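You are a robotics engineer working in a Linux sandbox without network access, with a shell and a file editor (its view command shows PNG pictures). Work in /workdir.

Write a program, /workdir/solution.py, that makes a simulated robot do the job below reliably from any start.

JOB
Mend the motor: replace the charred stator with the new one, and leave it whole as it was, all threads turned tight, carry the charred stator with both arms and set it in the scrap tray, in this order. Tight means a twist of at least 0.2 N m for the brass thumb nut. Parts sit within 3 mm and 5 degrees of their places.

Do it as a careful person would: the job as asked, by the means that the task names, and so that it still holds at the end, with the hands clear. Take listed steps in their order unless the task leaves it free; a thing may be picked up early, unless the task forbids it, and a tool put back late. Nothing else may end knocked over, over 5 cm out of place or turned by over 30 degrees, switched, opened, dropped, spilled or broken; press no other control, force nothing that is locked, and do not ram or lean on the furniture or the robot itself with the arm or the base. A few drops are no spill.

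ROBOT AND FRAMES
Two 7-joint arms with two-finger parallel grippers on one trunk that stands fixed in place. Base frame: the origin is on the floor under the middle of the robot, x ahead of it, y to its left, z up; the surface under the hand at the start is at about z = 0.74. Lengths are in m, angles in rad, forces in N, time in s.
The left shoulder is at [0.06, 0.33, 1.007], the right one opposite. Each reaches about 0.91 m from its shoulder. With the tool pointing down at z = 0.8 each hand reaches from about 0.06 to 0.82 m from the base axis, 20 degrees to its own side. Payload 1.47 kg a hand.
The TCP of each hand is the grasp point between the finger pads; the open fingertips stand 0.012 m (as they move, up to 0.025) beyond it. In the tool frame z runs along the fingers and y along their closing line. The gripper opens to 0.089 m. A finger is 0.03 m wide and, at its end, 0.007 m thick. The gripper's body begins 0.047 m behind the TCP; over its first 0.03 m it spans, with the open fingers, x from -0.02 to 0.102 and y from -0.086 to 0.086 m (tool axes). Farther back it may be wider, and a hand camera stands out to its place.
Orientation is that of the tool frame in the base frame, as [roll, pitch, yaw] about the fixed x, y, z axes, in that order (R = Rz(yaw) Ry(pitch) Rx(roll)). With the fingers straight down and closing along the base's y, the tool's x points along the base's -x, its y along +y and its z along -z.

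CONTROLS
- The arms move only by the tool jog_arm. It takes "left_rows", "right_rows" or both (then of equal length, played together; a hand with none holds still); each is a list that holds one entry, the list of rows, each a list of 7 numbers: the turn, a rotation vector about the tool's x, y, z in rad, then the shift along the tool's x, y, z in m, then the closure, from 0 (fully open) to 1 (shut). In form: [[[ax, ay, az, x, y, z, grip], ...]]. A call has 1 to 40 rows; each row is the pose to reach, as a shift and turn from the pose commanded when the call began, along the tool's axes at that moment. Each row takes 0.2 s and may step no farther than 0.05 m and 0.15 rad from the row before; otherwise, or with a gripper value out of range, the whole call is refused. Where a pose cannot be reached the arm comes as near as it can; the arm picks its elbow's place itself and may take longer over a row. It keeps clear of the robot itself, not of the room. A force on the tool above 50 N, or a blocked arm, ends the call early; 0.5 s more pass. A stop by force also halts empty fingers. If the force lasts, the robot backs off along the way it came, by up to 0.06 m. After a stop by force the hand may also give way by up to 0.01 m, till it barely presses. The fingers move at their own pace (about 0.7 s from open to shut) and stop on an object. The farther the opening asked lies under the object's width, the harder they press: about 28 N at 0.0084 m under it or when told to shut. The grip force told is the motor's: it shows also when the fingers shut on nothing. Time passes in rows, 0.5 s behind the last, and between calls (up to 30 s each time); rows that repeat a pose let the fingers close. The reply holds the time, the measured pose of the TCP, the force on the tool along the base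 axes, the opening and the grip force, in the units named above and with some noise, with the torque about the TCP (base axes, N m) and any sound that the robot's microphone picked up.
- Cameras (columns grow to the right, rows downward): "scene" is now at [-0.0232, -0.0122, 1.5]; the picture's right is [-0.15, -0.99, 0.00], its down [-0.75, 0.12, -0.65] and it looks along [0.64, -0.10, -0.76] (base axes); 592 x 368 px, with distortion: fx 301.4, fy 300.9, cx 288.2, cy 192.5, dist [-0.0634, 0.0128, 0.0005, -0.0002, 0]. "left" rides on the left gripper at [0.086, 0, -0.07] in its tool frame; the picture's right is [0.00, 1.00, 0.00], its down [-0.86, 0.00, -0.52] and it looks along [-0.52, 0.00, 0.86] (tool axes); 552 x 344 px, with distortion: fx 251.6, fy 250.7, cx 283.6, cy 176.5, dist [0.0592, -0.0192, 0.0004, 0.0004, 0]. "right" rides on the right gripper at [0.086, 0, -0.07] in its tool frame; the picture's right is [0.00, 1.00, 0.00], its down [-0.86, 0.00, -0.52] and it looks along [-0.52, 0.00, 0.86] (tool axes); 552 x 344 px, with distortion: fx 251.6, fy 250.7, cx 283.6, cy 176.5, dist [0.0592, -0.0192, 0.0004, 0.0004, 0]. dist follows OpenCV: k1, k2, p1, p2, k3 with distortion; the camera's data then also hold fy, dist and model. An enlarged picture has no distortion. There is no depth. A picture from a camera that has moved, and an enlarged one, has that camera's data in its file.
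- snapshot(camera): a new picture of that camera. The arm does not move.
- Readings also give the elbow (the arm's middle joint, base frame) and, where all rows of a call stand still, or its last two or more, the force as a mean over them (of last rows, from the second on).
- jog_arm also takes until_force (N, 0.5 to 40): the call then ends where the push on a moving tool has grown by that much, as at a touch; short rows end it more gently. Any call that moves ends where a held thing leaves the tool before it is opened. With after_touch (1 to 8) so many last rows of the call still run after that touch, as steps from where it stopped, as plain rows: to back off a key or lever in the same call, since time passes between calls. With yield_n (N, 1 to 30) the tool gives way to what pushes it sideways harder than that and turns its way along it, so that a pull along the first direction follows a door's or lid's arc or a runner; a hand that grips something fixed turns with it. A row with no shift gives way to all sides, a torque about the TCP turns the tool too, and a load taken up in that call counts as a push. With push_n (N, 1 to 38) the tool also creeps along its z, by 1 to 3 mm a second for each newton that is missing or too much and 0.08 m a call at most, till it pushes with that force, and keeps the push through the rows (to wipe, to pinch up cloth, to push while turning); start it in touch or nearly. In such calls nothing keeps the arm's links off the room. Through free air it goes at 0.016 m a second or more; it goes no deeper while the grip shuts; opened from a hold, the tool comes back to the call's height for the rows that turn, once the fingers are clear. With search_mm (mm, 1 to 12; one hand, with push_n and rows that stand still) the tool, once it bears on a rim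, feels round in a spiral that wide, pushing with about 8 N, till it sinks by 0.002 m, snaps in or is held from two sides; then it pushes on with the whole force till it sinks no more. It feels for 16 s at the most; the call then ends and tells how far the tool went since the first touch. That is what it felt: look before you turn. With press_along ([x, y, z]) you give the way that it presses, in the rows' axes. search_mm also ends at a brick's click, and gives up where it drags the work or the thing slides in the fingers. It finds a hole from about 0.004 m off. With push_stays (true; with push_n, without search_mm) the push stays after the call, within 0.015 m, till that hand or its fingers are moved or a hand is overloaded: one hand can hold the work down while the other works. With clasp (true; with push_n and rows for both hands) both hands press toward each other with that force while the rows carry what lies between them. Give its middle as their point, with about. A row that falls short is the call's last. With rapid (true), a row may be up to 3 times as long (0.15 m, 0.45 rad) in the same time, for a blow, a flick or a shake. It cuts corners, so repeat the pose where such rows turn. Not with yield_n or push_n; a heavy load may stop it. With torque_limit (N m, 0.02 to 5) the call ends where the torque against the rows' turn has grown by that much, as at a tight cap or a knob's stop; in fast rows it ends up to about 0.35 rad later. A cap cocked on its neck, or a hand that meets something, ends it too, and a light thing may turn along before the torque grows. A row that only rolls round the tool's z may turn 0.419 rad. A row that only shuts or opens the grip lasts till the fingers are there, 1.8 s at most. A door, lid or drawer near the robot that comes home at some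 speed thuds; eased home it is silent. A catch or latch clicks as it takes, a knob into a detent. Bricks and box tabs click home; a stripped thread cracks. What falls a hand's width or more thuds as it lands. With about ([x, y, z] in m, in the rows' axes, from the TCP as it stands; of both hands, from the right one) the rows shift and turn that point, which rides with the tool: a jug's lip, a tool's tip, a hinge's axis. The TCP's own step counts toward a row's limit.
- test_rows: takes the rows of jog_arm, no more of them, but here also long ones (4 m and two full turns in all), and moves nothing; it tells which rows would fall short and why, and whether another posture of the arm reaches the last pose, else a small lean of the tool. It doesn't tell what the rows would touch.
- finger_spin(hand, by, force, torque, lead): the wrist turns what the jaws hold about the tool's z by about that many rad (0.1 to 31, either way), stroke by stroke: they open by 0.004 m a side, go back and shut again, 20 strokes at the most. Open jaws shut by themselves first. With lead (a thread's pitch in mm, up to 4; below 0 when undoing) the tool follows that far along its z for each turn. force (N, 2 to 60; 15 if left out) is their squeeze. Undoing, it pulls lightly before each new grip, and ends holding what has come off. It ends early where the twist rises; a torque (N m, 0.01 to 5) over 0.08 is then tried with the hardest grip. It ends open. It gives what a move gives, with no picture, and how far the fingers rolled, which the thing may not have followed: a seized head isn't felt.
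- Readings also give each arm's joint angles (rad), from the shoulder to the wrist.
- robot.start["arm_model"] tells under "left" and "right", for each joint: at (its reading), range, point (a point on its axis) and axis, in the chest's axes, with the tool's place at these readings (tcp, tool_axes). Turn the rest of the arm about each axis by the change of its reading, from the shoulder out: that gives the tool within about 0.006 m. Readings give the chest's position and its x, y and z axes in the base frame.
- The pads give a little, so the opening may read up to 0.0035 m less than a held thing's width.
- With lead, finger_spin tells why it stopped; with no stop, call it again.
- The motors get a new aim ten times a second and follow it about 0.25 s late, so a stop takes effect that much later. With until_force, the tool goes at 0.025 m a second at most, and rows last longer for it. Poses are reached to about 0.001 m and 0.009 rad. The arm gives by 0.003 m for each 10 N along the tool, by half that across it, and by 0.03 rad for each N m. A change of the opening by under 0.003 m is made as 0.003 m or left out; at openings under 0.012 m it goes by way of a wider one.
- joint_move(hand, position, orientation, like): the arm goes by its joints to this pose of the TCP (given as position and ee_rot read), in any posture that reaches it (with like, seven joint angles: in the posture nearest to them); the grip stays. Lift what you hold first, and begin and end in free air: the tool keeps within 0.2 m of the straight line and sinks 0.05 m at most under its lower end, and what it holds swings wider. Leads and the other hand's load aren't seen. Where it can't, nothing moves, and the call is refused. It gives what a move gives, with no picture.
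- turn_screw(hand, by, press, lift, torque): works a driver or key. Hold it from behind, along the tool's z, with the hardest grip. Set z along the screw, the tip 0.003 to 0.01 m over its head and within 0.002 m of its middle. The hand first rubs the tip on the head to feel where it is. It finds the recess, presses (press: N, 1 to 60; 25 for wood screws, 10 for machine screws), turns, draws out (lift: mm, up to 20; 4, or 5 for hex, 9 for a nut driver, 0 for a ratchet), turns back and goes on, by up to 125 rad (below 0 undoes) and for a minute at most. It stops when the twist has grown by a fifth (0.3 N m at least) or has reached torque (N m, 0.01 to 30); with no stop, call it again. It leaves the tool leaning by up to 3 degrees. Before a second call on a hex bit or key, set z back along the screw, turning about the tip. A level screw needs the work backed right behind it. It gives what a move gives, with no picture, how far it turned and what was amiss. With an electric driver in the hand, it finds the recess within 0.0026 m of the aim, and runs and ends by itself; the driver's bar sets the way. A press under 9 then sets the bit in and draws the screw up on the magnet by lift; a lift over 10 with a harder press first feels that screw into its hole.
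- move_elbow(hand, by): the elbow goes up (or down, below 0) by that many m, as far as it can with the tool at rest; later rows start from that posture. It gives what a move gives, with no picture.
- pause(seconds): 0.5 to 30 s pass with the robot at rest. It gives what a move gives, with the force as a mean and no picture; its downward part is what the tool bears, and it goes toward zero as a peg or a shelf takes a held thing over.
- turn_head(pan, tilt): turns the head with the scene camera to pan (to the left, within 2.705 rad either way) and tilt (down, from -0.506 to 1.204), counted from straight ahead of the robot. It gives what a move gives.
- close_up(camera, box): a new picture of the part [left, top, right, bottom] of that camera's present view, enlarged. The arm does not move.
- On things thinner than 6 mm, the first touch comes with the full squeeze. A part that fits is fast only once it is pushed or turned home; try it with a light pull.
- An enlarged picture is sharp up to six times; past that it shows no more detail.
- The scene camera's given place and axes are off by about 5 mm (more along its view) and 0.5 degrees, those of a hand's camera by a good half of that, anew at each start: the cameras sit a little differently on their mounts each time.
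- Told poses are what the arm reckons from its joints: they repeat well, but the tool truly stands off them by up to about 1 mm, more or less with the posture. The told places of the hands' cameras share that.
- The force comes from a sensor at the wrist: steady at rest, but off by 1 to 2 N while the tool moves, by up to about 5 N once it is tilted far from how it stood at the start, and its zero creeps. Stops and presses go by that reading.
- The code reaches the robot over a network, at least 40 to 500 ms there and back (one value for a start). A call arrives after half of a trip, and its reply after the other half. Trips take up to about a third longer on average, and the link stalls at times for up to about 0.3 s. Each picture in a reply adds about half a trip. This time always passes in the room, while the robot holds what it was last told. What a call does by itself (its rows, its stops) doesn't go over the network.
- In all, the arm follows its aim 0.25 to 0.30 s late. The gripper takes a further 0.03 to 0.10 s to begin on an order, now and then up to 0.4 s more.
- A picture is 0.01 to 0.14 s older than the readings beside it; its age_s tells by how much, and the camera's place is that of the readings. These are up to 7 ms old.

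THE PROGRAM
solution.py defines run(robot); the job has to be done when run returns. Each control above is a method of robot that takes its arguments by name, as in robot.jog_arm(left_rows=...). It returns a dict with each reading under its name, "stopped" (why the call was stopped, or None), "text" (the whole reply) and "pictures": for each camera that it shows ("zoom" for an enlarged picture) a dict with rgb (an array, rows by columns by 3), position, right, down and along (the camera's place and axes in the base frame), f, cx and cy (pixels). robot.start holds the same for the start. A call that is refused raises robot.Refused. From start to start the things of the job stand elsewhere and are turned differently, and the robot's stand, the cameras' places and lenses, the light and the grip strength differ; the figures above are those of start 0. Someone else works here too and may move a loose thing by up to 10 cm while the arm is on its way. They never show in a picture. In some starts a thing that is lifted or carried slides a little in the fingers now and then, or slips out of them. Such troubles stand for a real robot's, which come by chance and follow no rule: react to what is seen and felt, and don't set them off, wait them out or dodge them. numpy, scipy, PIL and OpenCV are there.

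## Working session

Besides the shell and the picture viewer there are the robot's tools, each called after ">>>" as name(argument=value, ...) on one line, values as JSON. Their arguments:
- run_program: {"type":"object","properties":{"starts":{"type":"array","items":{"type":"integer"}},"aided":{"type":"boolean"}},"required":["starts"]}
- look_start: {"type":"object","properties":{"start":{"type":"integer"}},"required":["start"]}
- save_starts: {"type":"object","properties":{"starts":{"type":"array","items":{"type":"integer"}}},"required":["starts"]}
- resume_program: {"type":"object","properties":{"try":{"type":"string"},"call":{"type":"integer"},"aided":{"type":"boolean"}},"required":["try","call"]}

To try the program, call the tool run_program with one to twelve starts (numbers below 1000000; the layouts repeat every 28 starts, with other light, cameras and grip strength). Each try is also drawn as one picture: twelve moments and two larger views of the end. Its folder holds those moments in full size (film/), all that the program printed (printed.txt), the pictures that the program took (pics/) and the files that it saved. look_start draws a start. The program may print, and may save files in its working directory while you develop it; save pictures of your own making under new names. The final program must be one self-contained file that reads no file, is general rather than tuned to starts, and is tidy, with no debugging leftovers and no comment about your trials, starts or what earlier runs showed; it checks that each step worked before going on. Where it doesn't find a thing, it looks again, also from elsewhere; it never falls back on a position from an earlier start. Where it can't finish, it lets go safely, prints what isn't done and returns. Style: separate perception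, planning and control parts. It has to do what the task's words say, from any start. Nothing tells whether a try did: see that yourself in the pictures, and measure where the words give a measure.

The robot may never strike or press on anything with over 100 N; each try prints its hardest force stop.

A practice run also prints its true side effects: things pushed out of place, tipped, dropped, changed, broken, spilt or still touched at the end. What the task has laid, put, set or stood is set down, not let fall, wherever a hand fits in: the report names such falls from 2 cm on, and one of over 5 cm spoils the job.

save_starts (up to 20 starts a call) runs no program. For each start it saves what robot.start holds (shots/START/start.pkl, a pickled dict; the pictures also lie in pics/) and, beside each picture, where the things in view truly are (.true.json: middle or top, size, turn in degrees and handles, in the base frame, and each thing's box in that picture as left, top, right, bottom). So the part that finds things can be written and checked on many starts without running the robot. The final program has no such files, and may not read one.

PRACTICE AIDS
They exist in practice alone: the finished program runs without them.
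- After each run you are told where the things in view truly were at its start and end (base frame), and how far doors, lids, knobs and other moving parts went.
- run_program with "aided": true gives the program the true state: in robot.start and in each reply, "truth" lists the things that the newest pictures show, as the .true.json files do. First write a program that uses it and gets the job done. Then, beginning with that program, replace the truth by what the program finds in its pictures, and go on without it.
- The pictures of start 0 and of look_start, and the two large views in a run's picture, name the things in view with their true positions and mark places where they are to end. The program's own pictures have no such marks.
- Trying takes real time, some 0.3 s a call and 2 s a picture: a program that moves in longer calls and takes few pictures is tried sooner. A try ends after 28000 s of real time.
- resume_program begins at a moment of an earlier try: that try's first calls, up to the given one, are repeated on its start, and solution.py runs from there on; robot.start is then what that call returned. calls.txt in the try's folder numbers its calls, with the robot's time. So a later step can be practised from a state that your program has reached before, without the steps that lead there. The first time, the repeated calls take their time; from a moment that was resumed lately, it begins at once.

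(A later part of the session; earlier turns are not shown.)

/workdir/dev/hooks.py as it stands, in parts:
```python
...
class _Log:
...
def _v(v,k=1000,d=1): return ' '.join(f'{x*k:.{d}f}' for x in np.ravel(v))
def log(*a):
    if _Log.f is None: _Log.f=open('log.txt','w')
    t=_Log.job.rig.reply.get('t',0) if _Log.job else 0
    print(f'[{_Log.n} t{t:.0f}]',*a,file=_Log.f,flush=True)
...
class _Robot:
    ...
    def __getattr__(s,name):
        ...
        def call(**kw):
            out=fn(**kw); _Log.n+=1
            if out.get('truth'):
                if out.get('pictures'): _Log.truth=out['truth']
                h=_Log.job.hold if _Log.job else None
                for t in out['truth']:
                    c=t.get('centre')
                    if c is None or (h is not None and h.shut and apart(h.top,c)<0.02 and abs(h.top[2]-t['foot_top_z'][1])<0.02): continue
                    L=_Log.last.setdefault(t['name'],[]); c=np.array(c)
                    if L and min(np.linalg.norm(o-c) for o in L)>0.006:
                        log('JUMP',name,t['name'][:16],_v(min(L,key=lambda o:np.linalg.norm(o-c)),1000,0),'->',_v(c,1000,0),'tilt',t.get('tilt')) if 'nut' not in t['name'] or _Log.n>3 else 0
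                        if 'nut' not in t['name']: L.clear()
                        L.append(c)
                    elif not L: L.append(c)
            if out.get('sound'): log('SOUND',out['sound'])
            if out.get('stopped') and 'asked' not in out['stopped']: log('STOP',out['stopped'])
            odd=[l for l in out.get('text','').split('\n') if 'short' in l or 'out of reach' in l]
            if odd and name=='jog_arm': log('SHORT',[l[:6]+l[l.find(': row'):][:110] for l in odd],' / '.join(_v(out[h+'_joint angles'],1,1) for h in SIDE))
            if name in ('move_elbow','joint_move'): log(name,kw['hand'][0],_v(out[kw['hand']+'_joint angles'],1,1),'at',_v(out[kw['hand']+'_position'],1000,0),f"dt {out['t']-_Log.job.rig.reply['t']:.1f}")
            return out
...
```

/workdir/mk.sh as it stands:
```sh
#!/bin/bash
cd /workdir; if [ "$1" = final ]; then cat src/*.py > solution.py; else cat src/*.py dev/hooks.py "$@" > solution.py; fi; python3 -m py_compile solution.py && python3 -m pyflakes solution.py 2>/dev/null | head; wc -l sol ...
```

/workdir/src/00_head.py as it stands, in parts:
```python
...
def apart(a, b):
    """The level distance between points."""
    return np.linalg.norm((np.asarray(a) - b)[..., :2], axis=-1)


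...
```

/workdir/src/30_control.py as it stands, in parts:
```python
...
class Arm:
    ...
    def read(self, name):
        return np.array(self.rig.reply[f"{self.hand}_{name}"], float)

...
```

>>> run_program(starts=[0,7,10,14,1,9,17,24], aided=true)

```text
start 0: the program ran to its end; ended at 1549 s after 778 calls; force stops 0; side effects: none; picture: runs/027_start0/film.png
truly, at the start (base frame, m): new stator middle [0.578, -0.356, 0.814], turned -82.0 degrees; maroon top cover middle [0.605, -0.08, 0.811], turned -90.0 degrees; brass thumb nut middle [0.693, -0.08, 0.811], turned -90.0 degrees; brass thumb nut middle [0.561, -0.004, 0.811], turned -90.0 degrees; brass thumb nut middle [0.561, -0.156, 0.811], turned -90.0 degrees; charred stator middle [0.605, -0.08, 0.805], turned -90.0 degrees; scrap top [0.59, 0.205, 0.744], turned -94.0 degrees; scrap tray middle [0.59, 0.205, 0.757], turned -94.0 degrees; maroon motor housing middle [0.605, -0.08, 0.775], turned -90.0 degrees; round stator block middle [0.578, -0.356, 0.755], turned -82.0 degrees
truly, at the end (base frame, m): new stator middle [0.602, -0.081, 0.805], turned -104.0 degrees; maroon top cover middle [0.602, -0.082, 0.811], turned -93.0 degrees; brass thumb nut middle [0.69, -0.085, 0.811], turned -173.0 degrees; brass thumb nut middle [0.562, -0.004, 0.811], turned 157.0 degrees; brass thumb nut middle [0.555, -0.155, 0.811], turned 175.0 degrees; charred stator middle [0.589, 0.203, 0.804], turned -90.0 degrees; scrap top [0.59, 0.224, 0.744], turned -95.0 degrees; round stator block middle [0.578, -0.356, 0.755], turned -82.0 degrees
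The motor is mended and the charred stator is in the scrap tray.

start 7: the program ran to its end; ended at 1678 s after 922 calls; force stops 0; side effects: none; picture: runs/027_start7/film.png
truly, at the start (base frame, m): new stator middle [0.648, -0.247, 0.814], turned -73.0 degrees; maroon top cover middle [0.705, -0.03, 0.811], turned -90.0 degrees; brass thumb nut middle [0.793, -0.03, 0.811], turned -90.0 degrees; brass thumb nut middle [0.661, 0.046, 0.811], turned -90.0 degrees; brass thumb nut middle [0.661, -0.106, 0.811], turned -90.0 degrees; charred stator middle [0.705, -0.03, 0.805], turned -90.0 degrees; scrap top [0.734, 0.317, 0.744], turned -103.0 degrees; round stator block middle [0.648, -0.247, 0.755], turned -73.0 degrees; maroon motor housing middle [0.705, -0.03, 0.775], turned -90.0 degrees
truly, at the end (base frame, m): new stator middle [0.703, -0.032, 0.805], turned -104.0 degrees; maroon top cover middle [0.704, -0.032, 0.811], turned -93.0 degrees; brass thumb nut middle [0.79, -0.036, 0.811], turned -71.0 degrees; brass thumb nut middle [0.663, 0.046, 0.811], turned 174.0 degrees; brass thumb nut middle [0.656, -0.105, 0.811], turned 172.0 degrees; charred stator middle [0.723, 0.29, 0.804], turned -115.0 degrees; scrap top [0.728, 0.31, 0.744], turned -103.0 degrees
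The motor is mended and the charred stator is in the scrap tray.

start 10: the program ran to its end; ended at 1043 s after 554 calls; force stops 0; side effects: none; picture: runs/027_start10/film.png
truly, at the start (base frame, m): new stator middle [0.707, -0.435, 0.814], turned -106.0 degrees; maroon top cover middle [0.705, -0.18, 0.811], turned -90.0 degrees; brass thumb nut middle [0.793, -0.18, 0.811], turned -90.0 degrees; brass thumb nut middle [0.661, -0.104, 0.811], turned -90.0 degrees; brass thumb nut middle [0.661, -0.256, 0.811], turned -90.0 degrees; charred stator middle [0.705, -0.18, 0.805], turned -90.0 degrees; scrap top [0.792, 0.249, 0.744], turned -63.0 degrees; maroon motor housing middle [0.705, -0.18, 0.775], turned -90.0 degrees
truly, at the end (base frame, m): new stator middle [0.704, -0.181, 0.805], turned -110.0 degrees; maroon top cover middle [0.704, -0.18, 0.811], turned -90.0 degrees; brass thumb nut middle [0.653, -0.05, 0.754], turned -175.0 degrees; brass thumb nut middle [0.54, -0.074, 0.754], turned -179.0 degrees; brass thumb nut middle [0.575, -0.115, 0.754], turned -173.0 degrees; charred stator middle [0.546, 0.046, 0.8], turned -102.0 degrees; scrap top [0.703, 0.204, 0.744], turned -63.0 degrees; drying oven timer dial middle [0.572, 0.609, 1.066], turned to 0.0 degrees (shut 0.0, open 270.0); round stator block middle [0.591, -0.345, 0.755], turned -105.0 degrees
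truly, parts that move: drying oven timer dial turns from 0 (shut) to 270 (open) degrees: 0 at the start, 0 to 0 on the way, 0 at the end
Trying again, as the fingers have not got hold of it.
Trying again, as the fingers have not got hold of it.
Trying again, as the fingers have not got hold of it.
Could not fit and tighten nut 1: the fingers have not got hold of it.
Not done: fit and tighten nut 1, fit and tighten nut 2, fit and tighten nut 3, set the charred stator in the tray, put things back.

start 14: the program ran to its end; ended at 1699 s after 795 calls; force stops 0; side effects: none; picture: runs/027_start14/film.png
truly, at the start (base frame, m): new stator middle [0.653, -0.239, 0.814], turned -89.0 degrees; maroon top cover middle [0.655, -0.03, 0.811], turned -90.0 degrees; brass thumb nut middle [0.743, -0.03, 0.811], turned -90.0 degrees; brass thumb nut middle [0.611, 0.046, 0.811], turned -90.0 degrees; brass thumb nut middle [0.611, -0.106, 0.811], turned -90.0 degrees; charred stator middle [0.655, -0.03, 0.805], turned -90.0 degrees; scrap top [0.732, 0.294, 0.744], turned -94.0 degrees; round stator block middle [0.653, -0.239, 0.755], turned -89.0 degrees; maroon motor housing middle [0.655, -0.03, 0.775], turned -90.0 degrees
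truly, at the end (base frame, m): 
Trying again, as the fingers have not got hold of it.
Trying again, as the fingers have not got hold of it.
Trying again, as the fingers have not got hold of it.
Could not fit and tighten nut 3: the fingers have not got hold of it.
Not done: fit and tighten nut 3, set the charred stator in the tray, put things back.

start 1: the program ran to its end; ended at 1694 s after 892 calls; force stops 0; side effects: none; picture: runs/027_start1/film.png
truly, at the start (base frame, m): new stator middle [0.542, -0.268, 0.814], turned -114.0 degrees; maroon top cover middle [0.655, -0.03, 0.811], turned -90.0 degrees; brass thumb nut middle [0.743, -0.03, 0.811], turned -90.0 degrees; brass thumb nut middle [0.611, 0.046, 0.811], turned -90.0 degrees; brass thumb nut middle [0.611, -0.106, 0.811], turned -90.0 degrees; charred stator middle [0.655, -0.03, 0.805], turned -90.0 degrees; scrap top [0.684, 0.278, 0.744], turned -121.0 degrees; round stator block middle [0.542, -0.268, 0.755], turned -114.0 degrees; maroon motor housing middle [0.655, -0.03, 0.775], turned -90.0 degrees
truly, at the end (base frame, m): new stator middle [0.655, -0.03, 0.805], turned -115.0 degrees; maroon top cover middle [0.656, -0.029, 0.811], turned -91.0 degrees; brass thumb nut middle [0.742, -0.031, 0.811], turned -32.0 degrees; brass thumb nut middle [0.612, 0.046, 0.811], turned -174.0 degrees; brass thumb nut middle [0.61, -0.105, 0.811], turned 177.0 degrees; charred stator middle [0.675, 0.26, 0.804], turned -115.0 degrees; scrap top [0.684, 0.278, 0.744], turned -121.0 degrees; round stator block middle [0.542, -0.268, 0.755], turned -114.0 degrees
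The motor is mended and the charred stator is in the scrap tray.

start 9: the program ran to its end; ended at 1945 s after 910 calls; force stops 0; side effects: none; picture: runs/027_start9/film.png
truly, at the start (base frame, m): new stator middle [0.68, -0.38, 0.814], turned -75.0 degrees; maroon top cover middle [0.705, -0.13, 0.811], turned -90.0 degrees; brass thumb nut middle [0.793, -0.13, 0.811], turned -90.0 degrees; brass thumb nut middle [0.661, -0.054, 0.811], turned -90.0 degrees; brass thumb nut middle [0.661, -0.206, 0.811], turned -90.0 degrees; charred stator middle [0.705, -0.13, 0.805], turned -90.0 degrees; scrap top [0.685, 0.182, 0.744], turned -74.0 degrees
truly, at the end (base frame, m): new stator middle [0.702, -0.131, 0.805], turned -92.0 degrees; maroon top cover middle [0.702, -0.131, 0.811], turned -93.0 degrees; brass thumb nut middle [0.789, -0.135, 0.811], turned -57.0 degrees; brass thumb nut middle [0.661, -0.054, 0.811], turned 173.0 degrees; brass thumb nut middle [0.655, -0.205, 0.811], turned -94.0 degrees; charred stator middle [0.691, 0.162, 0.804], turned -115.0 degrees; scrap top [0.685, 0.182, 0.744], turned -74.0 degrees; drying oven timer dial middle [0.572, 0.659, 1.066], turned to 0.0 degrees (shut 0.0, open 270.0)
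truly, parts that move: drying oven timer dial turns from 0 (shut) to 270 (open) degrees: 0 at the start, 0 to 0 on the way, 0 at the end
Could not put things back: the block does not slide back.
Not done: put things back.

start 17: the program ran to its end; ended at 1642 s after 888 calls; force stops 0; side effects: none; picture: runs/027_start17/film.png
truly, at the start (base frame, m): new stator middle [0.735, -0.35, 0.814], turned -95.0 degrees; maroon top cover middle [0.705, -0.13, 0.811], turned -90.0 degrees; brass thumb nut middle [0.793, -0.13, 0.811], turned -90.0 degrees; brass thumb nut middle [0.661, -0.054, 0.811], turned -90.0 degrees; brass thumb nut middle [0.661, -0.206, 0.811], turned -90.0 degrees; charred stator middle [0.705, -0.13, 0.805], turned -90.0 degrees; scrap top [0.8, 0.166, 0.744], turned -72.0 degrees; maroon motor housing middle [0.705, -0.13, 0.775], turned -90.0 degrees
truly, at the end (base frame, m): new stator middle [0.703, -0.131, 0.805], turned -115.0 degrees; maroon top cover middle [0.704, -0.131, 0.811], turned -91.0 degrees; brass thumb nut middle [0.79, -0.133, 0.811], turned -62.0 degrees; brass thumb nut middle [0.661, -0.054, 0.811], turned -179.0 degrees; brass thumb nut middle [0.657, -0.206, 0.811], turned 177.0 degrees; charred stator middle [0.799, 0.142, 0.804], turned -112.0 degrees; scrap top [0.795, 0.161, 0.744], turned -72.0 degrees; drying oven timer dial middle [0.572, 0.659, 1.066], turned to 0.0 degrees (shut 0.0, open 270.0)
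truly, parts that move: drying oven timer dial turns from 0 (shut) to 270 (open) degrees: 0 at the start, 0 to 0 on the way, 0 at the end
The motor is mended and the charred stator is in the scrap tray.

start 24: the program ran to its end; ended at 1823 s after 886 calls; force stops 0; side effects: none; picture: runs/027_start24/film.png
truly, at the start (base frame, m): new stator middle [0.734, -0.413, 0.814], turned -88.0 degrees; maroon top cover middle [0.705, -0.18, 0.811], turned -90.0 degrees; brass thumb nut middle [0.793, -0.18, 0.811], turned -90.0 degrees; brass thumb nut middle [0.661, -0.104, 0.811], turned -90.0 degrees; brass thumb nut middle [0.661, -0.256, 0.811], turned -90.0 degrees; charred stator middle [0.705, -0.18, 0.805], turned -90.0 degrees; scrap top [0.73, 0.123, 0.744], turned -91.0 degrees; scrap tray middle [0.73, 0.123, 0.757], turned -91.0 degrees; maroon motor housing middle [0.705, -0.18, 0.775], turned -90.0 degrees
truly, at the end (base frame, m): new stator middle [0.705, -0.18, 0.805], turned -90.0 degrees; maroon top cover middle [0.705, -0.181, 0.811], turned -92.0 degrees; brass thumb nut middle [0.792, -0.184, 0.811], turned -26.0 degrees; brass thumb nut middle [0.664, -0.103, 0.811], turned 179.0 degrees; brass thumb nut middle [0.659, -0.255, 0.811], turned 177.0 degrees; charred stator middle [0.73, 0.103, 0.804], turned -107.0 degrees; scrap top [0.73, 0.123, 0.744], turned -91.0 degrees; drying oven timer dial middle [0.572, 0.609, 1.066], turned to 0.0 degrees (shut 0.0, open 270.0)
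truly, parts that move: drying oven timer dial turns from 0 (shut) to 270 (open) degrees: 0 at the start, 0 to 0 on the way, 0 at the end
The motor is mended and the charred stator is in the scrap tray.
```

```bash
cd /workdir; for s in 0 7 10 14 1 9 17 24; do echo "--- $s"; grep -E "JUMP|RAISED|STOP|SOUND|SHORT|twist" runs/027_start$s/log.txt | grep -v "JUMP.*nut.*81[0-9] tilt 0" | sed -e 's/ top .*//' | cut -c1-125 | head -32; done
```

```text
--- 0
[4 t5] JUMP jog_arm round stator blo 578 -356 755 -> 669 -533 755 tilt 0
[5 t10] JUMP jog_arm round stator blo 669 -533 755 -> 578 -356 755 tilt 0
[7 t13] JUMP jog_arm round stator blo 578 -356 755 -> 669 -533 755 tilt 0
[8 t16] JUMP close_up round stator blo 669 -533 755 -> 578 -356 755 tilt 0
[8 t16] JUMP close_up round stator blo 578 -356 755 -> 669 -533 755 tilt 0
[9 t16] JUMP jog_arm round stator blo 669 -533 755 -> 578 -356 755 tilt 0
[23 t38] JUMP jog_arm round stator blo 578 -356 755 -> 669 -533 755 tilt 0
[24 t44] JUMP snapshot round stator blo 669 -533 755 -> 578 -356 755 tilt 0
[24 t44] JUMP snapshot round stator blo 578 -356 755 -> 669 -533 755 tilt 0
[25 t44] JUMP jog_arm round stator blo 669 -533 755 -> 578 -356 755 tilt 0
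[25 t44] JUMP jog_arm round stator blo 578 -356 755 -> 669 -533 755 tilt 0
[26 t46] JUMP close_up round stator blo 669 -533 755 -> 578 -356 755 tilt 0
[26 t46] JUMP close_up round stator blo 578 -356 755 -> 669 -533 755 tilt 0
[27 t46] JUMP jog_arm round stator blo 669 -533 755 -> 578 -356 755 tilt 0
[27 t46] JUMP jog_arm round stator blo 578 -356 755 -> 669 -533 755 tilt 0
[28 t49] JUMP close_up round stator blo 669 -533 755 -> 578 -356 755 tilt 0
[28 t49] JUMP close_up round stator blo 578 -356 755 -> 669 -533 755 tilt 0
[29 t49] JUMP jog_arm round stator blo 669 -533 755 -> 578 -356 755 tilt 0
[61 t108] JUMP jog_arm scrap tray 590 205 757 -> 591 224 758 tilt 0
[66 t121] JUMP jog_arm round stator blo 578 -356 755 -> 669 -533 755 tilt 0
[67 t124] JUMP jog_arm round stator blo 669 -533 755 -> 578 -356 755 tilt 0
[67 t124] JUMP jog_arm round stator blo 578 -356 755 -> 669 -533 755 tilt 0
[68 t128] JUMP close_up round stator blo 669 -533 755 -> 578 -356 755 tilt 0
[68 t128] JUMP close_up round stator blo 578 -356 755 -> 669 -533 755 tilt 0
[69 t128] JUMP jog_arm round stator blo 669 -533 755 -> 578 -356 755 tilt 0
[107 t217] JUMP jog_arm brass thumb nut 561 -156 811 -> 464 -91 799 tilt 0
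[108 t222] JUMP jog_arm brass thumb nut 464 -91 799 -> 464 -91 764 tilt 0
[110 t228] JUMP jog_arm brass thumb nut 464 -91 764 -> 464 -91 754 tilt 0
[157 t331] JUMP jog_arm brass thumb nut 561 -156 811 -> 489 -160 799 tilt 0
[157 t331] JUMP jog_arm round stator blo 578 -356 755 -> 669 -533 755 tilt 0
[158 t339] JUMP jog_arm brass thumb nut 489 -160 799 -> 489 -160 764 tilt 0
[158 t339] JUMP jog_arm round stator blo 669 -533 755 -> 578 -356 755 tilt 0
--- 7
[4 t4] JUMP jog_arm round stator blo 648 -247 755 -> 778 -448 755 tilt 0
[5 t9] JUMP jog_arm round stator blo 778 -448 755 -> 648 -247 755 tilt 0
[7 t12] JUMP jog_arm round stator blo 648 -247 755 -> 778 -448 755 tilt 0
[8 t14] JUMP close_up round stator blo 778 -448 755 -> 648 -247 755 tilt 0
[8 t14] JUMP close_up round stator blo 648 -247 755 -> 778 -448 755 tilt 0
[9 t14] JUMP jog_arm round stator blo 778 -448 755 -> 648 -247 755 tilt 0
[23 t31] JUMP jog_arm round stator blo 648 -247 755 -> 778 -448 755 tilt 0
[24 t36] JUMP snapshot round stator blo 778 -448 755 -> 648 -247 755 tilt 0
[24 t36] JUMP snapshot round stator blo 648 -247 755 -> 778 -448 755 tilt 0
[25 t36] JUMP jog_arm round stator blo 778 -448 755 -> 648 -247 755 tilt 0
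[25 t36] JUMP jog_arm round stator blo 648 -247 755 -> 778 -448 755 tilt 0
[26 t38] JUMP close_up round stator blo 778 -448 755 -> 648 -247 755 tilt 0
[26 t38] JUMP close_up round stator blo 648 -247 755 -> 778 -448 755 tilt 0
[27 t38] JUMP jog_arm round stator blo 778 -448 755 -> 648 -247 755 tilt 0
[27 t38] JUMP jog_arm round stator blo 648 -247 755 -> 778 -448 755 tilt 0
[28 t40] JUMP close_up round stator blo 778 -448 755 -> 648 -247 755 tilt 0
[28 t40] JUMP close_up round stator blo 648 -247 755 -> 778 -448 755 tilt 0
[31 t48] JUMP jog_arm round stator blo 778 -448 755 -> 648 -247 755 tilt 0
[57 t87] JUMP jog_arm scrap tray 734 317 757 -> 704 325 757 tilt 0
[68 t106] JUMP jog_arm scrap tray 704 325 757 -> 693 274 758 tilt 0
[75 t121] JUMP jog_arm round stator blo 648 -247 755 -> 778 -448 755 tilt 0
[76 t124] JUMP jog_arm round stator blo 778 -448 755 -> 648 -247 755 tilt 0
[76 t124] JUMP jog_arm round stator blo 648 -247 755 -> 778 -448 755 tilt 0
[77 t127] JUMP close_up round stator blo 778 -448 755 -> 648 -247 755 tilt 0
[77 t127] JUMP close_up round stator blo 648 -247 755 -> 778 -448 755 tilt 0
[78 t127] JUMP jog_arm round stator blo 778 -448 755 -> 648 -247 755 tilt 0
[81 t132] JUMP jog_arm round stator blo 648 -247 755 -> 778 -448 755 tilt 0
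[82 t135] JUMP jog_arm round stator blo 778 -448 755 -> 648 -247 755 tilt 0
[82 t135] JUMP jog_arm round stator blo 648 -247 755 -> 778 -448 755 tilt 0
[83 t136] JUMP jog_arm round stator blo 778 -448 755 -> 648 -247 755 tilt 0
[83 t136] JUMP jog_arm round stator blo 648 -247 755 -> 778 -448 755 tilt 0
[84 t138] JUMP jog_arm round stator blo 778 -448 755 -> 648 -247 755 tilt 0
--- 10
[4 t4] JUMP jog_arm round stator blo 707 -435 755 -> 627 -607 755 tilt 0
[5 t9] JUMP jog_arm round stator blo 627 -607 755 -> 707 -435 755 tilt 0
[7 t12] JUMP jog_arm round stator blo 707 -435 755 -> 627 -607 755 tilt 0
[8 t14] JUMP close_up round stator blo 627 -607 755 -> 707 -435 755 tilt 0
[8 t14] JUMP close_up round stator blo 707 -435 755 -> 627 -607 755 tilt 0
[9 t14] JUMP jog_arm round stator blo 627 -607 755 -> 707 -435 755 tilt 0
[23 t31] JUMP jog_arm round stator blo 707 -435 755 -> 627 -607 755 tilt 0
[24 t36] JUMP snapshot round stator blo 627 -607 755 -> 707 -435 755 tilt 0
[24 t36] JUMP snapshot round stator blo 707 -435 755 -> 627 -607 755 tilt 0
[25 t36] JUMP jog_arm round stator blo 627 -607 755 -> 707 -435 755 tilt 0
[25 t36] JUMP jog_arm round stator blo 707 -435 755 -> 627 -607 755 tilt 0
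[26 t38] JUMP close_up round stator blo 627 -607 755 -> 707 -435 755 tilt 0
[26 t38] JUMP close_up round stator blo 707 -435 755 -> 627 -607 755 tilt 0
[27 t38] JUMP jog_arm round stator blo 627 -607 755 -> 707 -435 755 tilt 0
[27 t38] JUMP jog_arm round stator blo 707 -435 755 -> 627 -607 755 tilt 0
[28 t40] JUMP close_up round stator blo 627 -607 755 -> 707 -435 755 tilt 0
[28 t40] JUMP close_up round stator blo 707 -435 755 -> 627 -607 755 tilt 0
[31 t48] JUMP jog_arm round stator blo 627 -607 755 -> 707 -435 755 tilt 0
[58 t96] JUMP jog_arm scrap tray 792 249 757 -> 703 204 757 tilt 0
[64 t111] JUMP jog_arm round stator blo 707 -435 755 -> 627 -607 755 tilt 0
[65 t114] JUMP jog_arm round stator blo 627 -607 755 -> 707 -435 755 tilt 0
[65 t114] JUMP jog_arm round stator blo 707 -435 755 -> 627 -607 755 tilt 0
[66 t117] JUMP close_up round stator blo 627 -607 755 -> 707 -435 755 tilt 0
[66 t117] JUMP close_up round stator blo 707 -435 755 -> 627 -607 755 tilt 0
[67 t117] JUMP jog_arm round stator blo 627 -607 755 -> 707 -435 755 tilt 0
[166 t330] JUMP jog_arm brass thumb nut 661 -104 811 -> 591 -64 797 tilt 1
[167 t334] JUMP jog_arm brass thumb nut 591 -64 797 -> 591 -64 763 tilt 1
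[169 t339] JUMP jog_arm brass thumb nut 591 -64 763 -> 591 -65 754 tilt 0
[217 t431] JUMP jog_arm brass thumb nut 591 -64 797 -> 540 -74 800 tilt 0
[218 t437] JUMP jog_arm brass thumb nut 540 -74 800 -> 540 -74 764 tilt 0
[220 t442] JUMP jog_arm brass thumb nut 540 -74 764 -> 540 -74 754 tilt 0
[225 t449] JUMP jog_arm round stator blo 707 -435 755 -> 627 -607 755 tilt 0
--- 14
[4 t4] JUMP jog_arm round stator blo 653 -239 755 -> 645 -511 755 tilt 0
[5 t10] JUMP jog_arm round stator blo 645 -511 755 -> 653 -239 755 tilt 0
[23 t38] JUMP jog_arm round stator blo 653 -239 755 -> 645 -511 755 tilt 0
[24 t44] JUMP snapshot round stator blo 645 -511 755 -> 653 -239 755 tilt 0
[24 t44] JUMP snapshot round stator blo 653 -239 755 -> 645 -511 755 tilt 0
[25 t44] JUMP jog_arm round stator blo 645 -511 755 -> 653 -239 755 tilt 0
[25 t44] JUMP jog_arm round stator blo 653 -239 755 -> 645 -511 755 tilt 0
[26 t46] JUMP close_up round stator blo 645 -511 755 -> 653 -239 755 tilt 0
[26 t46] JUMP close_up round stator blo 653 -239 755 -> 645 -511 755 tilt 0
[27 t46] JUMP jog_arm round stator blo 645 -511 755 -> 653 -239 755 tilt 0
[27 t46] JUMP jog_arm round stator blo 653 -239 755 -> 645 -511 755 tilt 0
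[28 t49] JUMP close_up round stator blo 645 -511 755 -> 653 -239 755 tilt 0
[28 t49] JUMP close_up round stator blo 653 -239 755 -> 645 -511 755 tilt 0
[31 t58] JUMP jog_arm round stator blo 645 -511 755 -> 653 -239 755 tilt 0
[60 t110] JUMP jog_arm scrap tray 732 294 757 -> 662 299 757 tilt 0
[67 t130] JUMP jog_arm round stator blo 653 -239 755 -> 645 -511 755 tilt 0
[68 t133] JUMP jog_arm round stator blo 645 -511 755 -> 653 -239 755 tilt 0
[167 t371] JUMP jog_arm brass thumb nut 611 46 811 -> 501 -15 799 tilt 0
[168 t375] JUMP jog_arm brass thumb nut 501 -15 799 -> 500 -15 764 tilt 0
[170 t381] JUMP jog_arm brass thumb nut 500 -15 764 -> 500 -15 754 tilt 0
[220 t493] JUMP jog_arm brass thumb nut 501 -15 799 -> 488 -64 799 tilt 0
[221 t500] JUMP jog_arm brass thumb nut 488 -64 799 -> 489 -64 764 tilt 0
[223 t506] JUMP jog_arm brass thumb nut 489 -64 764 -> 488 -64 754 tilt 0
[229 t520] JUMP jog_arm round stator blo 653 -239 755 -> 645 -511 755 tilt 0
[230 t523] JUMP jog_arm round stator blo 645 -511 755 -> 653 -239 755 tilt 0
[230 t523] JUMP jog_arm round stator blo 653 -239 755 -> 645 -511 755 tilt 0
[231 t526] JUMP close_up round stator blo 645 -511 755 -> 653 -239 755 tilt 0
[231 t526] JUMP close_up round stator blo 653 -239 755 -> 645 -511 755 tilt 0
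[232 t526] JUMP jog_arm round stator blo 645 -511 755 -> 653 -239 755 tilt 0
[234 t528] JUMP jog_arm round stator blo 653 -239 755 -> 645 -511 755 tilt 0
[235 t535] JUMP jog_arm round stator blo 645 -511 755 -> 653 -239 755 tilt 0
[235 t535] JUMP jog_arm round stator blo 653 -239 755 -> 645 -511 755 tilt 0
--- 1
[4 t4] JUMP jog_arm round stator blo 542 -268 755 -> 774 -432 755 tilt 0
[5 t9] JUMP jog_arm round stator blo 774 -432 755 -> 542 -268 755 tilt 0
[7 t12] JUMP jog_arm round stator blo 542 -268 755 -> 774 -432 755 tilt 0
[8 t15] JUMP close_up round stator blo 774 -432 755 -> 542 -268 755 tilt 0
[8 t15] JUMP close_up round stator blo 542 -268 755 -> 774 -432 755 tilt 0
[9 t15] JUMP jog_arm round stator blo 774 -432 755 -> 542 -268 755 tilt 0
[11 t17] JUMP jog_arm round stator blo 542 -268 755 -> 774 -432 755 tilt 0
[12 t19] JUMP snapshot round stator blo 774 -432 755 -> 542 -268 755 tilt 0
[12 t19] JUMP snapshot round stator blo 542 -268 755 -> 774 -432 755 tilt 0
[13 t19] JUMP jog_arm round stator blo 774 -432 755 -> 542 -268 755 tilt 0
[23 t33] JUMP jog_arm round stator blo 542 -268 755 -> 774 -432 755 tilt 0
[24 t38] JUMP snapshot round stator blo 774 -432 755 -> 542 -268 755 tilt 0
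[24 t38] JUMP snapshot round stator blo 542 -268 755 -> 774 -432 755 tilt 0
[25 t38] JUMP jog_arm round stator blo 774 -432 755 -> 542 -268 755 tilt 0
[25 t38] JUMP jog_arm round stator blo 542 -268 755 -> 774 -432 755 tilt 0
[26 t41] JUMP close_up round stator blo 774 -432 755 -> 542 -268 755 tilt 0
[26 t41] JUMP close_up round stator blo 542 -268 755 -> 774 -432 755 tilt 0
[27 t41] JUMP jog_arm round stator blo 774 -432 755 -> 542 -268 755 tilt 0
[27 t41] JUMP jog_arm round stator blo 542 -268 755 -> 774 -432 755 tilt 0
[28 t43] JUMP close_up round stator blo 774 -432 755 -> 542 -268 755 tilt 0
[28 t43] JUMP close_up round stator blo 542 -268 755 -> 774 -432 755 tilt 0
[29 t43] JUMP jog_arm round stator blo 774 -432 755 -> 542 -268 755 tilt 0
[50 t82] JUMP jog_arm round stator blo 542 -268 755 -> 774 -432 755 tilt 0
[51 t85] JUMP jog_arm round stator blo 774 -432 755 -> 542 -268 755 tilt 0
[51 t85] JUMP jog_arm round stator blo 542 -268 755 -> 774 -432 755 tilt 0
[52 t89] JUMP close_up round stator blo 774 -432 755 -> 542 -268 755 tilt 0
[52 t89] JUMP close_up round stator blo 542 -268 755 -> 774 -432 755 tilt 0
[53 t89] JUMP jog_arm round stator blo 774 -432 755 -> 542 -268 755 tilt 0
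[55 t91] JUMP jog_arm round stator blo 542 -268 755 -> 774 -432 755 tilt 0
[56 t94] JUMP jog_arm round stator blo 774 -432 755 -> 542 -268 755 tilt 0
[56 t94] JUMP jog_arm round stator blo 542 -268 755 -> 774 -432 755 tilt 0
[57 t98] JUMP jog_arm round stator blo 774 -432 755 -> 542 -268 755 tilt 0
--- 9
[4 t4] JUMP jog_arm round stator blo 680 -380 755 -> 679 -555 755 tilt 0
[5 t10] JUMP jog_arm round stator blo 679 -555 755 -> 680 -380 755 tilt 0
[7 t13] JUMP jog_arm round stator blo 680 -380 755 -> 679 -555 755 tilt 0
[8 t16] JUMP close_up round stator blo 679 -555 755 -> 680 -380 755 tilt 0
[8 t16] JUMP close_up round stator blo 680 -380 755 -> 679 -555 755 tilt 0
[9 t16] JUMP jog_arm round stator blo 679 -555 755 -> 680 -380 755 tilt 0
[11 t18] JUMP jog_arm round stator blo 680 -380 755 -> 679 -555 755 tilt 0
[12 t21] JUMP snapshot round stator blo 679 -555 755 -> 680 -380 755 tilt 0
[12 t21] JUMP snapshot round stator blo 680 -380 755 -> 679 -555 755 tilt 0
[13 t21] JUMP jog_arm round stator blo 679 -555 755 -> 680 -380 755 tilt 0
[23 t38] JUMP jog_arm round stator blo 680 -380 755 -> 679 -555 755 tilt 0
[24 t44] JUMP snapshot round stator blo 679 -555 755 -> 680 -380 755 tilt 0
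[24 t44] JUMP snapshot round stator blo 680 -380 755 -> 679 -555 755 tilt 0
[25 t44] JUMP jog_arm round stator blo 679 -555 755 -> 680 -380 755 tilt 0
[25 t44] JUMP jog_arm round stator blo 680 -380 755 -> 679 -555 755 tilt 0
[26 t46] JUMP close_up round stator blo 679 -555 755 -> 680 -380 755 tilt 0
[26 t46] JUMP close_up round stator blo 680 -380 755 -> 679 -555 755 tilt 0
[27 t46] JUMP jog_arm round stator blo 679 -555 755 -> 680 -380 755 tilt 0
[27 t46] JUMP jog_arm round stator blo 680 -380 755 -> 679 -555 755 tilt 0
[28 t49] JUMP close_up round stator blo 679 -555 755 -> 680 -380 755 tilt 0
[28 t49] JUMP close_up round stator blo 680 -380 755 -> 679 -555 755 tilt 0
[31 t58] JUMP jog_arm round stator blo 679 -555 755 -> 680 -380 755 tilt 0
[31 t58] JUMP jog_arm round stator blo 680 -380 755 -> 679 -555 755 tilt 0
[32 t63] JUMP close_up round stator blo 679 -555 755 -> 680 -380 755 tilt 0
[32 t63] JUMP close_up round stator blo 680 -380 755 -> 679 -555 755 tilt 0
[33 t63] JUMP jog_arm round stator blo 679 -555 755 -> 680 -380 755 tilt 0
[50 t95] JUMP jog_arm round stator blo 680 -380 755 -> 679 -555 755 tilt 0
[51 t98] JUMP jog_arm round stator blo 679 -555 755 -> 680 -380 755 tilt 0
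[51 t98] JUMP jog_arm round stator blo 680 -380 755 -> 679 -555 755 tilt 0
[52 t102] JUMP close_up round stator blo 679 -555 755 -> 680 -380 755 tilt 0
[52 t102] JUMP close_up round stator blo 680 -380 755 -> 679 -555 755 tilt 0
[53 t102] JUMP jog_arm round stator blo 679 -555 755 -> 680 -380 755 tilt 0
--- 17
[4 t4] JUMP jog_arm round stator blo 735 -350 755 -> 592 -565 755 tilt 0
[5 t9] JUMP jog_arm round stator blo 592 -565 755 -> 735 -350 755 tilt 0
[7 t12] JUMP jog_arm round stator blo 735 -350 755 -> 592 -565 755 tilt 0
[8 t14] JUMP close_up round stator blo 592 -565 755 -> 735 -350 755 tilt 0
[8 t14] JUMP close_up round stator blo 735 -350 755 -> 592 -565 755 tilt 0
[9 t14] JUMP jog_arm round stator blo 592 -565 755 -> 735 -350 755 tilt 0
[23 t31] JUMP jog_arm round stator blo 735 -350 755 -> 592 -565 755 tilt 0
[24 t35] JUMP snapshot round stator blo 592 -565 755 -> 735 -350 755 tilt 0
[24 t35] JUMP snapshot round stator blo 735 -350 755 -> 592 -565 755 tilt 0
[25 t35] JUMP jog_arm round stator blo 592 -565 755 -> 735 -350 755 tilt 0
[25 t35] JUMP jog_arm round stator blo 735 -350 755 -> 592 -565 755 tilt 0
[26 t38] JUMP close_up round stator blo 592 -565 755 -> 735 -350 755 tilt 0
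[26 t38] JUMP close_up round stator blo 735 -350 755 -> 592 -565 755 tilt 0
[27 t38] JUMP jog_arm round stator blo 592 -565 755 -> 735 -350 755 tilt 0
[27 t38] JUMP jog_arm round stator blo 735 -350 755 -> 592 -565 755 tilt 0
[28 t39] JUMP close_up round stator blo 592 -565 755 -> 735 -350 755 tilt 0
[28 t39] JUMP close_up round stator blo 735 -350 755 -> 592 -565 755 tilt 0
[31 t48] JUMP jog_arm round stator blo 592 -565 755 -> 735 -350 755 tilt 0
[58 t88] JUMP jog_arm scrap tray 800 166 757 -> 721 141 757 tilt 0
[65 t108] JUMP jog_arm round stator blo 735 -350 755 -> 592 -565 755 tilt 0
[66 t111] JUMP jog_arm round stator blo 592 -565 755 -> 735 -350 755 tilt 0
[66 t111] JUMP jog_arm round stator blo 735 -350 755 -> 592 -565 755 tilt 0
[67 t114] JUMP close_up round stator blo 592 -565 755 -> 735 -350 755 tilt 0
[67 t114] JUMP close_up round stator blo 735 -350 755 -> 592 -565 755 tilt 0
[68 t114] JUMP jog_arm round stator blo 592 -565 755 -> 735 -350 755 tilt 0
[168 t328] JUMP jog_arm brass thumb nut 661 -54 811 -> 544 127 799 tilt 0
[169 t333] JUMP jog_arm brass thumb nut 544 127 799 -> 544 127 764 tilt 0
[171 t338] JUMP jog_arm brass thumb nut 544 127 764 -> 544 128 754 tilt 0
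[220 t431] JUMP jog_arm brass thumb nut 661 -54 811 -> 542 -114 799 tilt 0
[221 t437] JUMP jog_arm brass thumb nut 542 -114 799 -> 543 -113 764 tilt 0
[223 t442] JUMP jog_arm brass thumb nut 543 -113 764 -> 543 -113 754 tilt 0
[224 t444] JUMP jog_arm round stator blo 735 -350 755 -> 592 -565 755 tilt 0
--- 24
[23 t35] JUMP jog_arm round stator blo 734 -413 755 -> 786 -659 755 tilt 0
[24 t40] JUMP snapshot round stator blo 786 -659 755 -> 734 -413 755 tilt 0
[24 t40] JUMP snapshot round stator blo 734 -413 755 -> 786 -659 755 tilt 0
[25 t40] JUMP jog_arm round stator blo 786 -659 755 -> 734 -413 755 tilt 0
[25 t40] JUMP jog_arm round stator blo 734 -413 755 -> 786 -659 755 tilt 0
[26 t43] JUMP close_up round stator blo 786 -659 755 -> 734 -413 755 tilt 0
[26 t43] JUMP close_up round stator blo 734 -413 755 -> 786 -659 755 tilt 0
[27 t43] JUMP jog_arm round stator blo 786 -659 755 -> 734 -413 755 tilt 0
[27 t43] JUMP jog_arm round stator blo 734 -413 755 -> 786 -659 755 tilt 0
[28 t45] JUMP close_up round stator blo 786 -659 755 -> 734 -413 755 tilt 0
[28 t45] JUMP close_up round stator blo 734 -413 755 -> 786 -659 755 tilt 0
[31 t54] JUMP jog_arm round stator blo 786 -659 755 -> 734 -413 755 tilt 0
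[147 t335] JUMP jog_arm brass thumb nut 661 -104 811 -> 574 60 800 tilt 0
[148 t340] JUMP jog_arm brass thumb nut 574 60 800 -> 574 60 764 tilt 0
[150 t346] JUMP jog_arm brass thumb nut 574 60 764 -> 575 60 754 tilt 0
[198 t446] JUMP jog_arm brass thumb nut 661 -104 811 -> 544 -175 799 tilt 0
[199 t452] JUMP jog_arm brass thumb nut 544 -175 799 -> 544 -175 764 tilt 0
[201 t457] JUMP jog_arm brass thumb nut 544 -175 764 -> 544 -175 754 tilt 0
[206 t465] JUMP jog_arm round stator blo 734 -413 755 -> 786 -659 755 tilt 0
[207 t469] JUMP close_up round stator blo 786 -659 755 -> 734 -413 755 tilt 0
[207 t469] JUMP close_up round stator blo 734 -413 755 -> 786 -659 755 tilt 0
[208 t469] JUMP jog_arm round stator blo 786 -659 755 -> 734 -413 755 tilt 0
[210 t471] JUMP jog_arm round stator blo 734 -413 755 -> 786 -659 755 tilt 0
[211 t478] JUMP jog_arm round stator blo 786 -659 755 -> 734 -413 755 tilt 0
[211 t478] JUMP jog_arm round stator blo 734 -413 755 -> 786 -659 755 tilt 0
[212 t481] JUMP jog_arm round stator blo 786 -659 755 -> 734 -413 755 tilt 0
[212 t481] JUMP jog_arm round stator blo 734 -413 755 -> 786 -659 755 tilt 0
[213 t482] JUMP jog_arm round stator blo 786 -659 755 -> 734 -413 755 tilt 0
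[213 t482] JUMP jog_arm round stator blo 734 -413 755 -> 786 -659 755 tilt 0
[214 t484] JUMP jog_arm round stator blo 786 -659 755 -> 734 -413 755 tilt 0
[214 t484] JUMP jog_arm round stator blo 734 -413 755 -> 786 -659 755 tilt 0
[215 t487] JUMP jog_arm round stator blo 786 -659 755 -> 734 -413 755 tilt 0
```

```bash
cd /workdir && python3 - <<'EOF'
p='dev/hooks.py'; s=open(p).read()
a=s.index("                h=_Log.job.hold if"); b=s.index("            if out.get('sound')")
s=s[:a]+'''                h=_Log.job.hold if _Log.job else None
                for t in out['truth']:
                    c=t.get('centre')
                    if c is None: continue
                    L=_Log.last.setdefault(t['name'],[]); c=np.array(c)
                    if h is not None and apart(h.top,c)<(0.13 if 'tray' in t['name'] else 0.02) and not t.get('tilt',0)>8: L.append(c); continue
                    if len(L)>=(3 if 'nut' in t['name'] else 2 if 'block' in t['name'] else 1) and min(np.linalg.norm(o-c) for o in L)>0.006:
                        log('JUMP',name,t['name'][:16],_v(min(L,key=lambda o:np.linalg.norm(o-c)),1000,0),'->',_v(c,1000,0),'tilt',t.get('tilt')); L.append(c)
                    elif not L or min(np.linalg.norm(o-c) for o in L)>0.006: L.append(c)
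'''+s[b:]
open(p,'w').write(s)
EOF
cat > dev/rep.sh <<'EOF'
#!/bin/bash
# rep.sh RUN [pattern]: the odd events of each start, in short
for d in /workdir/runs/$1_start*; do echo "--- ${d##*_}: twists $(grep -E '\] twist' $d/log.txt | awk '{printf "%s ",$4}')"
grep -E "${2:-JUMP|RAISED|STOP|SOUND|SHORT|Traceback}" $d/log.txt | sed -e 's/ top .*//' | cut -c1-120 | head -${3:-8}; done
EOF
chmod +x dev/rep.sh; dev/rep.sh 027 "RAISED|STOP|SOUND|SHORT|Traceback|JUMP.*tilt ([2-9]|[1-9][0-9])" 6
```

```text
--- start0: twists 0.363 0.41 0.365 
--- start1: twists 0.313 0.345 0.345 
--- start10: twists 
[494 t948] JUMP jog_arm brass thumb nut 591 -65 754 -> 653 -46 754 tilt 180
[497 t954] take RAISED Slip('the fingers have not got hold of it')
[517 t983] take RAISED Slip('the fingers have not got hold of it')
[534 t1009] take RAISED Slip('the fingers have not got hold of it')
[551 t1034] take RAISED Slip('the fingers have not got hold of it')
--- start14: twists 0.368 0.32 
[402 t918] JUMP jog_arm brass thumb nut 530 -95 763 -> 569 -165 754 tilt 180
[745 t1607] take RAISED Slip('the fingers have not got hold of it')
[762 t1636] take RAISED Slip('the fingers have not got hold of it')
[778 t1664] take RAISED Slip('the fingers have not got hold of it')
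[792 t1690] take RAISED Slip('the fingers have not got hold of it')
--- start17: twists 0.264 0.3 0.345 
--- start24: twists 0.392 0.41 0.415 
--- start7: twists 0.243 0.255 0.235 0.28 
--- start9: twists 0.384 0.425 0.335 
```

```bash
cd /workdir && grep -E "^\[(48[5-9]|49[0-9]|50[0-5]) " runs/027_start10/log.txt | grep -v "stator blo" | cut -c1-170; echo; grep -E "^\[(39[0-9]|40[0-9]) " runs/027_start14/log.txt | grep -v "stator blo" | cut -c1-170; grep -E "^ *(49[2-6]) " runs/027_start10/calls.txt | cut -c1-150;  grep -E "^ *(39[89]|40[0-4]) " runs/027_start14/calls.txt | cut -c1-150
```

```text
[485 t939] stereo r STUD 790.2 -180.7 813.4 off -0.7 -0.7 2.4 ~new stato d 86.2 0.3 z0.805 yaw -110.0 tilt 0 | stu0.83 stu0.78
[489 t944] stereo r NUT 590.8 -65.4 769.2 off 0.0 0.1 1.2 ~brass thu d -0.2 -0.4 z0.754 yaw -8.0 tilt 0 | nut0.86 nut0.88
[494 t948] JUMP jog_arm brass thumb nut 591 -65 754 -> 653 -46 754 tilt 180
[497 t954] take RAISED Slip('the fingers have not got hold of it') top 590.8 -65.4 768.0 h 0.46 F -0.1 0.1 0.1 r: e -0.0 -0.1 -0.1 F 1.6 -1.7 -0.3 w 0.0 g 21
[498 t957] ===== fit and tighten nut 1
[502 t963] stereo r STUD 790.3 -180.7 813.0 off -0.6 -0.7 2.0 ~new stato d 86.3 0.3 z0.805 yaw -110.0 tilt 0 | stu0.82 stu0.79
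[504 t966] stereo r NUT None  | nut0.03

[391 t902] stereo r SHAFT_END 651.7 -30.1 866.4 off -0.2 -0.4 1.4 ~new stato d -1.3 -0.1 z0.805 yaw -114.0 tilt 0 | sha0.88 sha0.85
[391 t902] ===== fit the bearing
[395 t906] stereo r SHAFT_END 651.7 -30.2 866.8 off 0.0 -0.1 1.8 ~new stato d -1.3 -0.2 z0.805 yaw -114.0 tilt 0 | sha0.90 sha0.84
[399 t913] stereo r BEARING 488.4 -126.1 753.4 off -0.0 0.1 2.4 ~top ball  d -1.6 -1.1 z0.745 yaw -91.0 tilt 0 | bea0.95 bea0.93
[402 t918] JUMP jog_arm brass thumb nut 530 -95 763 -> 569 -165 754 tilt 180
[405 t925] take top 488.4 -126.1 751.0 h 0.44 F -0.0 0.0 0.1 r: e -0.0 -0.0 -0.2 F -0.1 0.3 0.8 w 34.7 g 28 tare -0.1 0.3 0.7 lean 0.00 J 0.6 0.4 -0.2 2.2 0.1 0.6 -0.1
[406 t925] JUMP jog_arm top ball bearing 490 -125 745 -> 654 -29 878 tilt 1
[406 t930] carry  top 651.7 -30.2 884.0 h 0.47 F -0.4 -0.1 -0.3 r: e 0.3 0.1 -0.7 F -0.5 0.2 0.4 w 34.7 g 28
[407 t931] lower 882.0 False top 651.7 -30.2 882.0 h 0.47 F 0.2 -0.1 -0.4 r: e 0.5 -0.1 0.3 F 0.1 0.2 0.3 w 34.7 g 28
[408 t932] lower 880.0 False top 651.7 -30.2 880.0 h 0.47 F 0.1 -0.1 -0.5 r: e -0.7 0.4 0.1 F 0.0 0.2 0.2 w 34.7 g 28
[409 t933] lower 878.0 False top 651.7 -30.2 878.0 h 0.47 F 0.0 -0.4 -0.4 r: e 0.5 -0.0 -0.2 F -0.1 -0.1 0.3 w 34.7 g 28
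492 947.3 s jog_arm
493 948.1 s jog_arm
494 951.2 s jog_arm
495 952.0 s jog_arm
496 953.2 s jog_arm
398 912.9 s jog_arm
399 913.3 s close_up
400 916.9 s jog_arm
401 918.0 s jog_arm
402 921.3 s jog_arm
403 922.4 s jog_arm
404 923.9 s jog_arm
```

```bash
cd /workdir && grep -E "^\[(50[5-9]|51[0-9]) " runs/027_start10/log.txt | grep -v "stator blo" | cut -c1-170; ls runs/027_start10/pics | tail -22 | tr '\n' ' '; echo; ls runs/022_start0/pics | tail -12 | tr '\n' ' '; grep -n "nut" runs/022_start0/log.txt | tail -4 | cut -c1-170; cat mont.py | head -20
```

```text
[510 t972] stereo r NUT 652.0 -46.6 754.8 off 2.7 0.3 -13.2 ~brass thu d -1.0 -0.6 z0.754 yaw -178.0 tilt 180 | nut0.98 nut0.45 nut0.52
[517 t983] take RAISED Slip('the fingers have not got hold of it') top 652.0 -46.6 768.0 h -0.15 F 0.0 0.1 0.0 r: e -0.2 -0.4 0.3 F 1.6 -1.9 -0.3 w 12.7 g 26
[518 t986] ===== fit and tighten nut 1
561_right.json 561_right.png 563_zoom.json 563_zoom.png 565_zoom.json 565_zoom.png 575_zoom.json 575_zoom.png 577_zoom.json 577_zoom.png 579_zoom.json 579_zoom.png 581_zoom.json 581_zoom.png 592_zoom.json 592_zoom.png 594_zoom.json 594_zoom.png 597_zoom.json 597_zoom.png 599_zoom.json 599_zoom.png 
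701_right.json 701_right.png 703_zoom.json 703_zoom.png 705_right.json 705_right.png 707_zoom.json 707_zoom.png 709_right.json 709_right.png 711_zoom.json 711_zoom.png 168:[640 t1278] stereo r NUT None  | nut0.04
169:[644 t1283] stereo r NUT None  | nut0.49 nut0.28
170:[648 t1289] stereo r NUT None  | nut0.49 nut0.16
171:[652 t1295] stereo r NUT None  | nut0.54 nut0.27
import sys,cv2,numpy as np
# mont.py out cols files...
out,cols,fs=sys.argv[1],int(sys.argv[2]),sys.argv[3:]
ims=[cv2.imread(f) for f in fs]
H=max(i.shape[0] for i in ims);W=max(i.shape[1] for i in ims)
T=[]
for f,i in zip(fs,ims):
    t=np.zeros((H,W,3),np.uint8);t[:i.shape[0],:i.shape[1]]=i
    cv2.putText(t,f.split('/')[-1],(3,12),0,0.45,(0,255,255),1);T.append(t)
while len(T)%cols:T.append(np.zeros((H,W,3),np.uint8))
cv2.imwrite(out,np.vstack([np.hstack(T[r:r+cols]) for r in range(0,len(T),cols)]))
```

```bash
cd /workdir && python3 mont.py /tmp/m.png 2 runs/027_start10/pics/{561_right,563_zoom}.png runs/022_start0/pics/{705_right,707_zoom}.png
```

```text
(no output)
```

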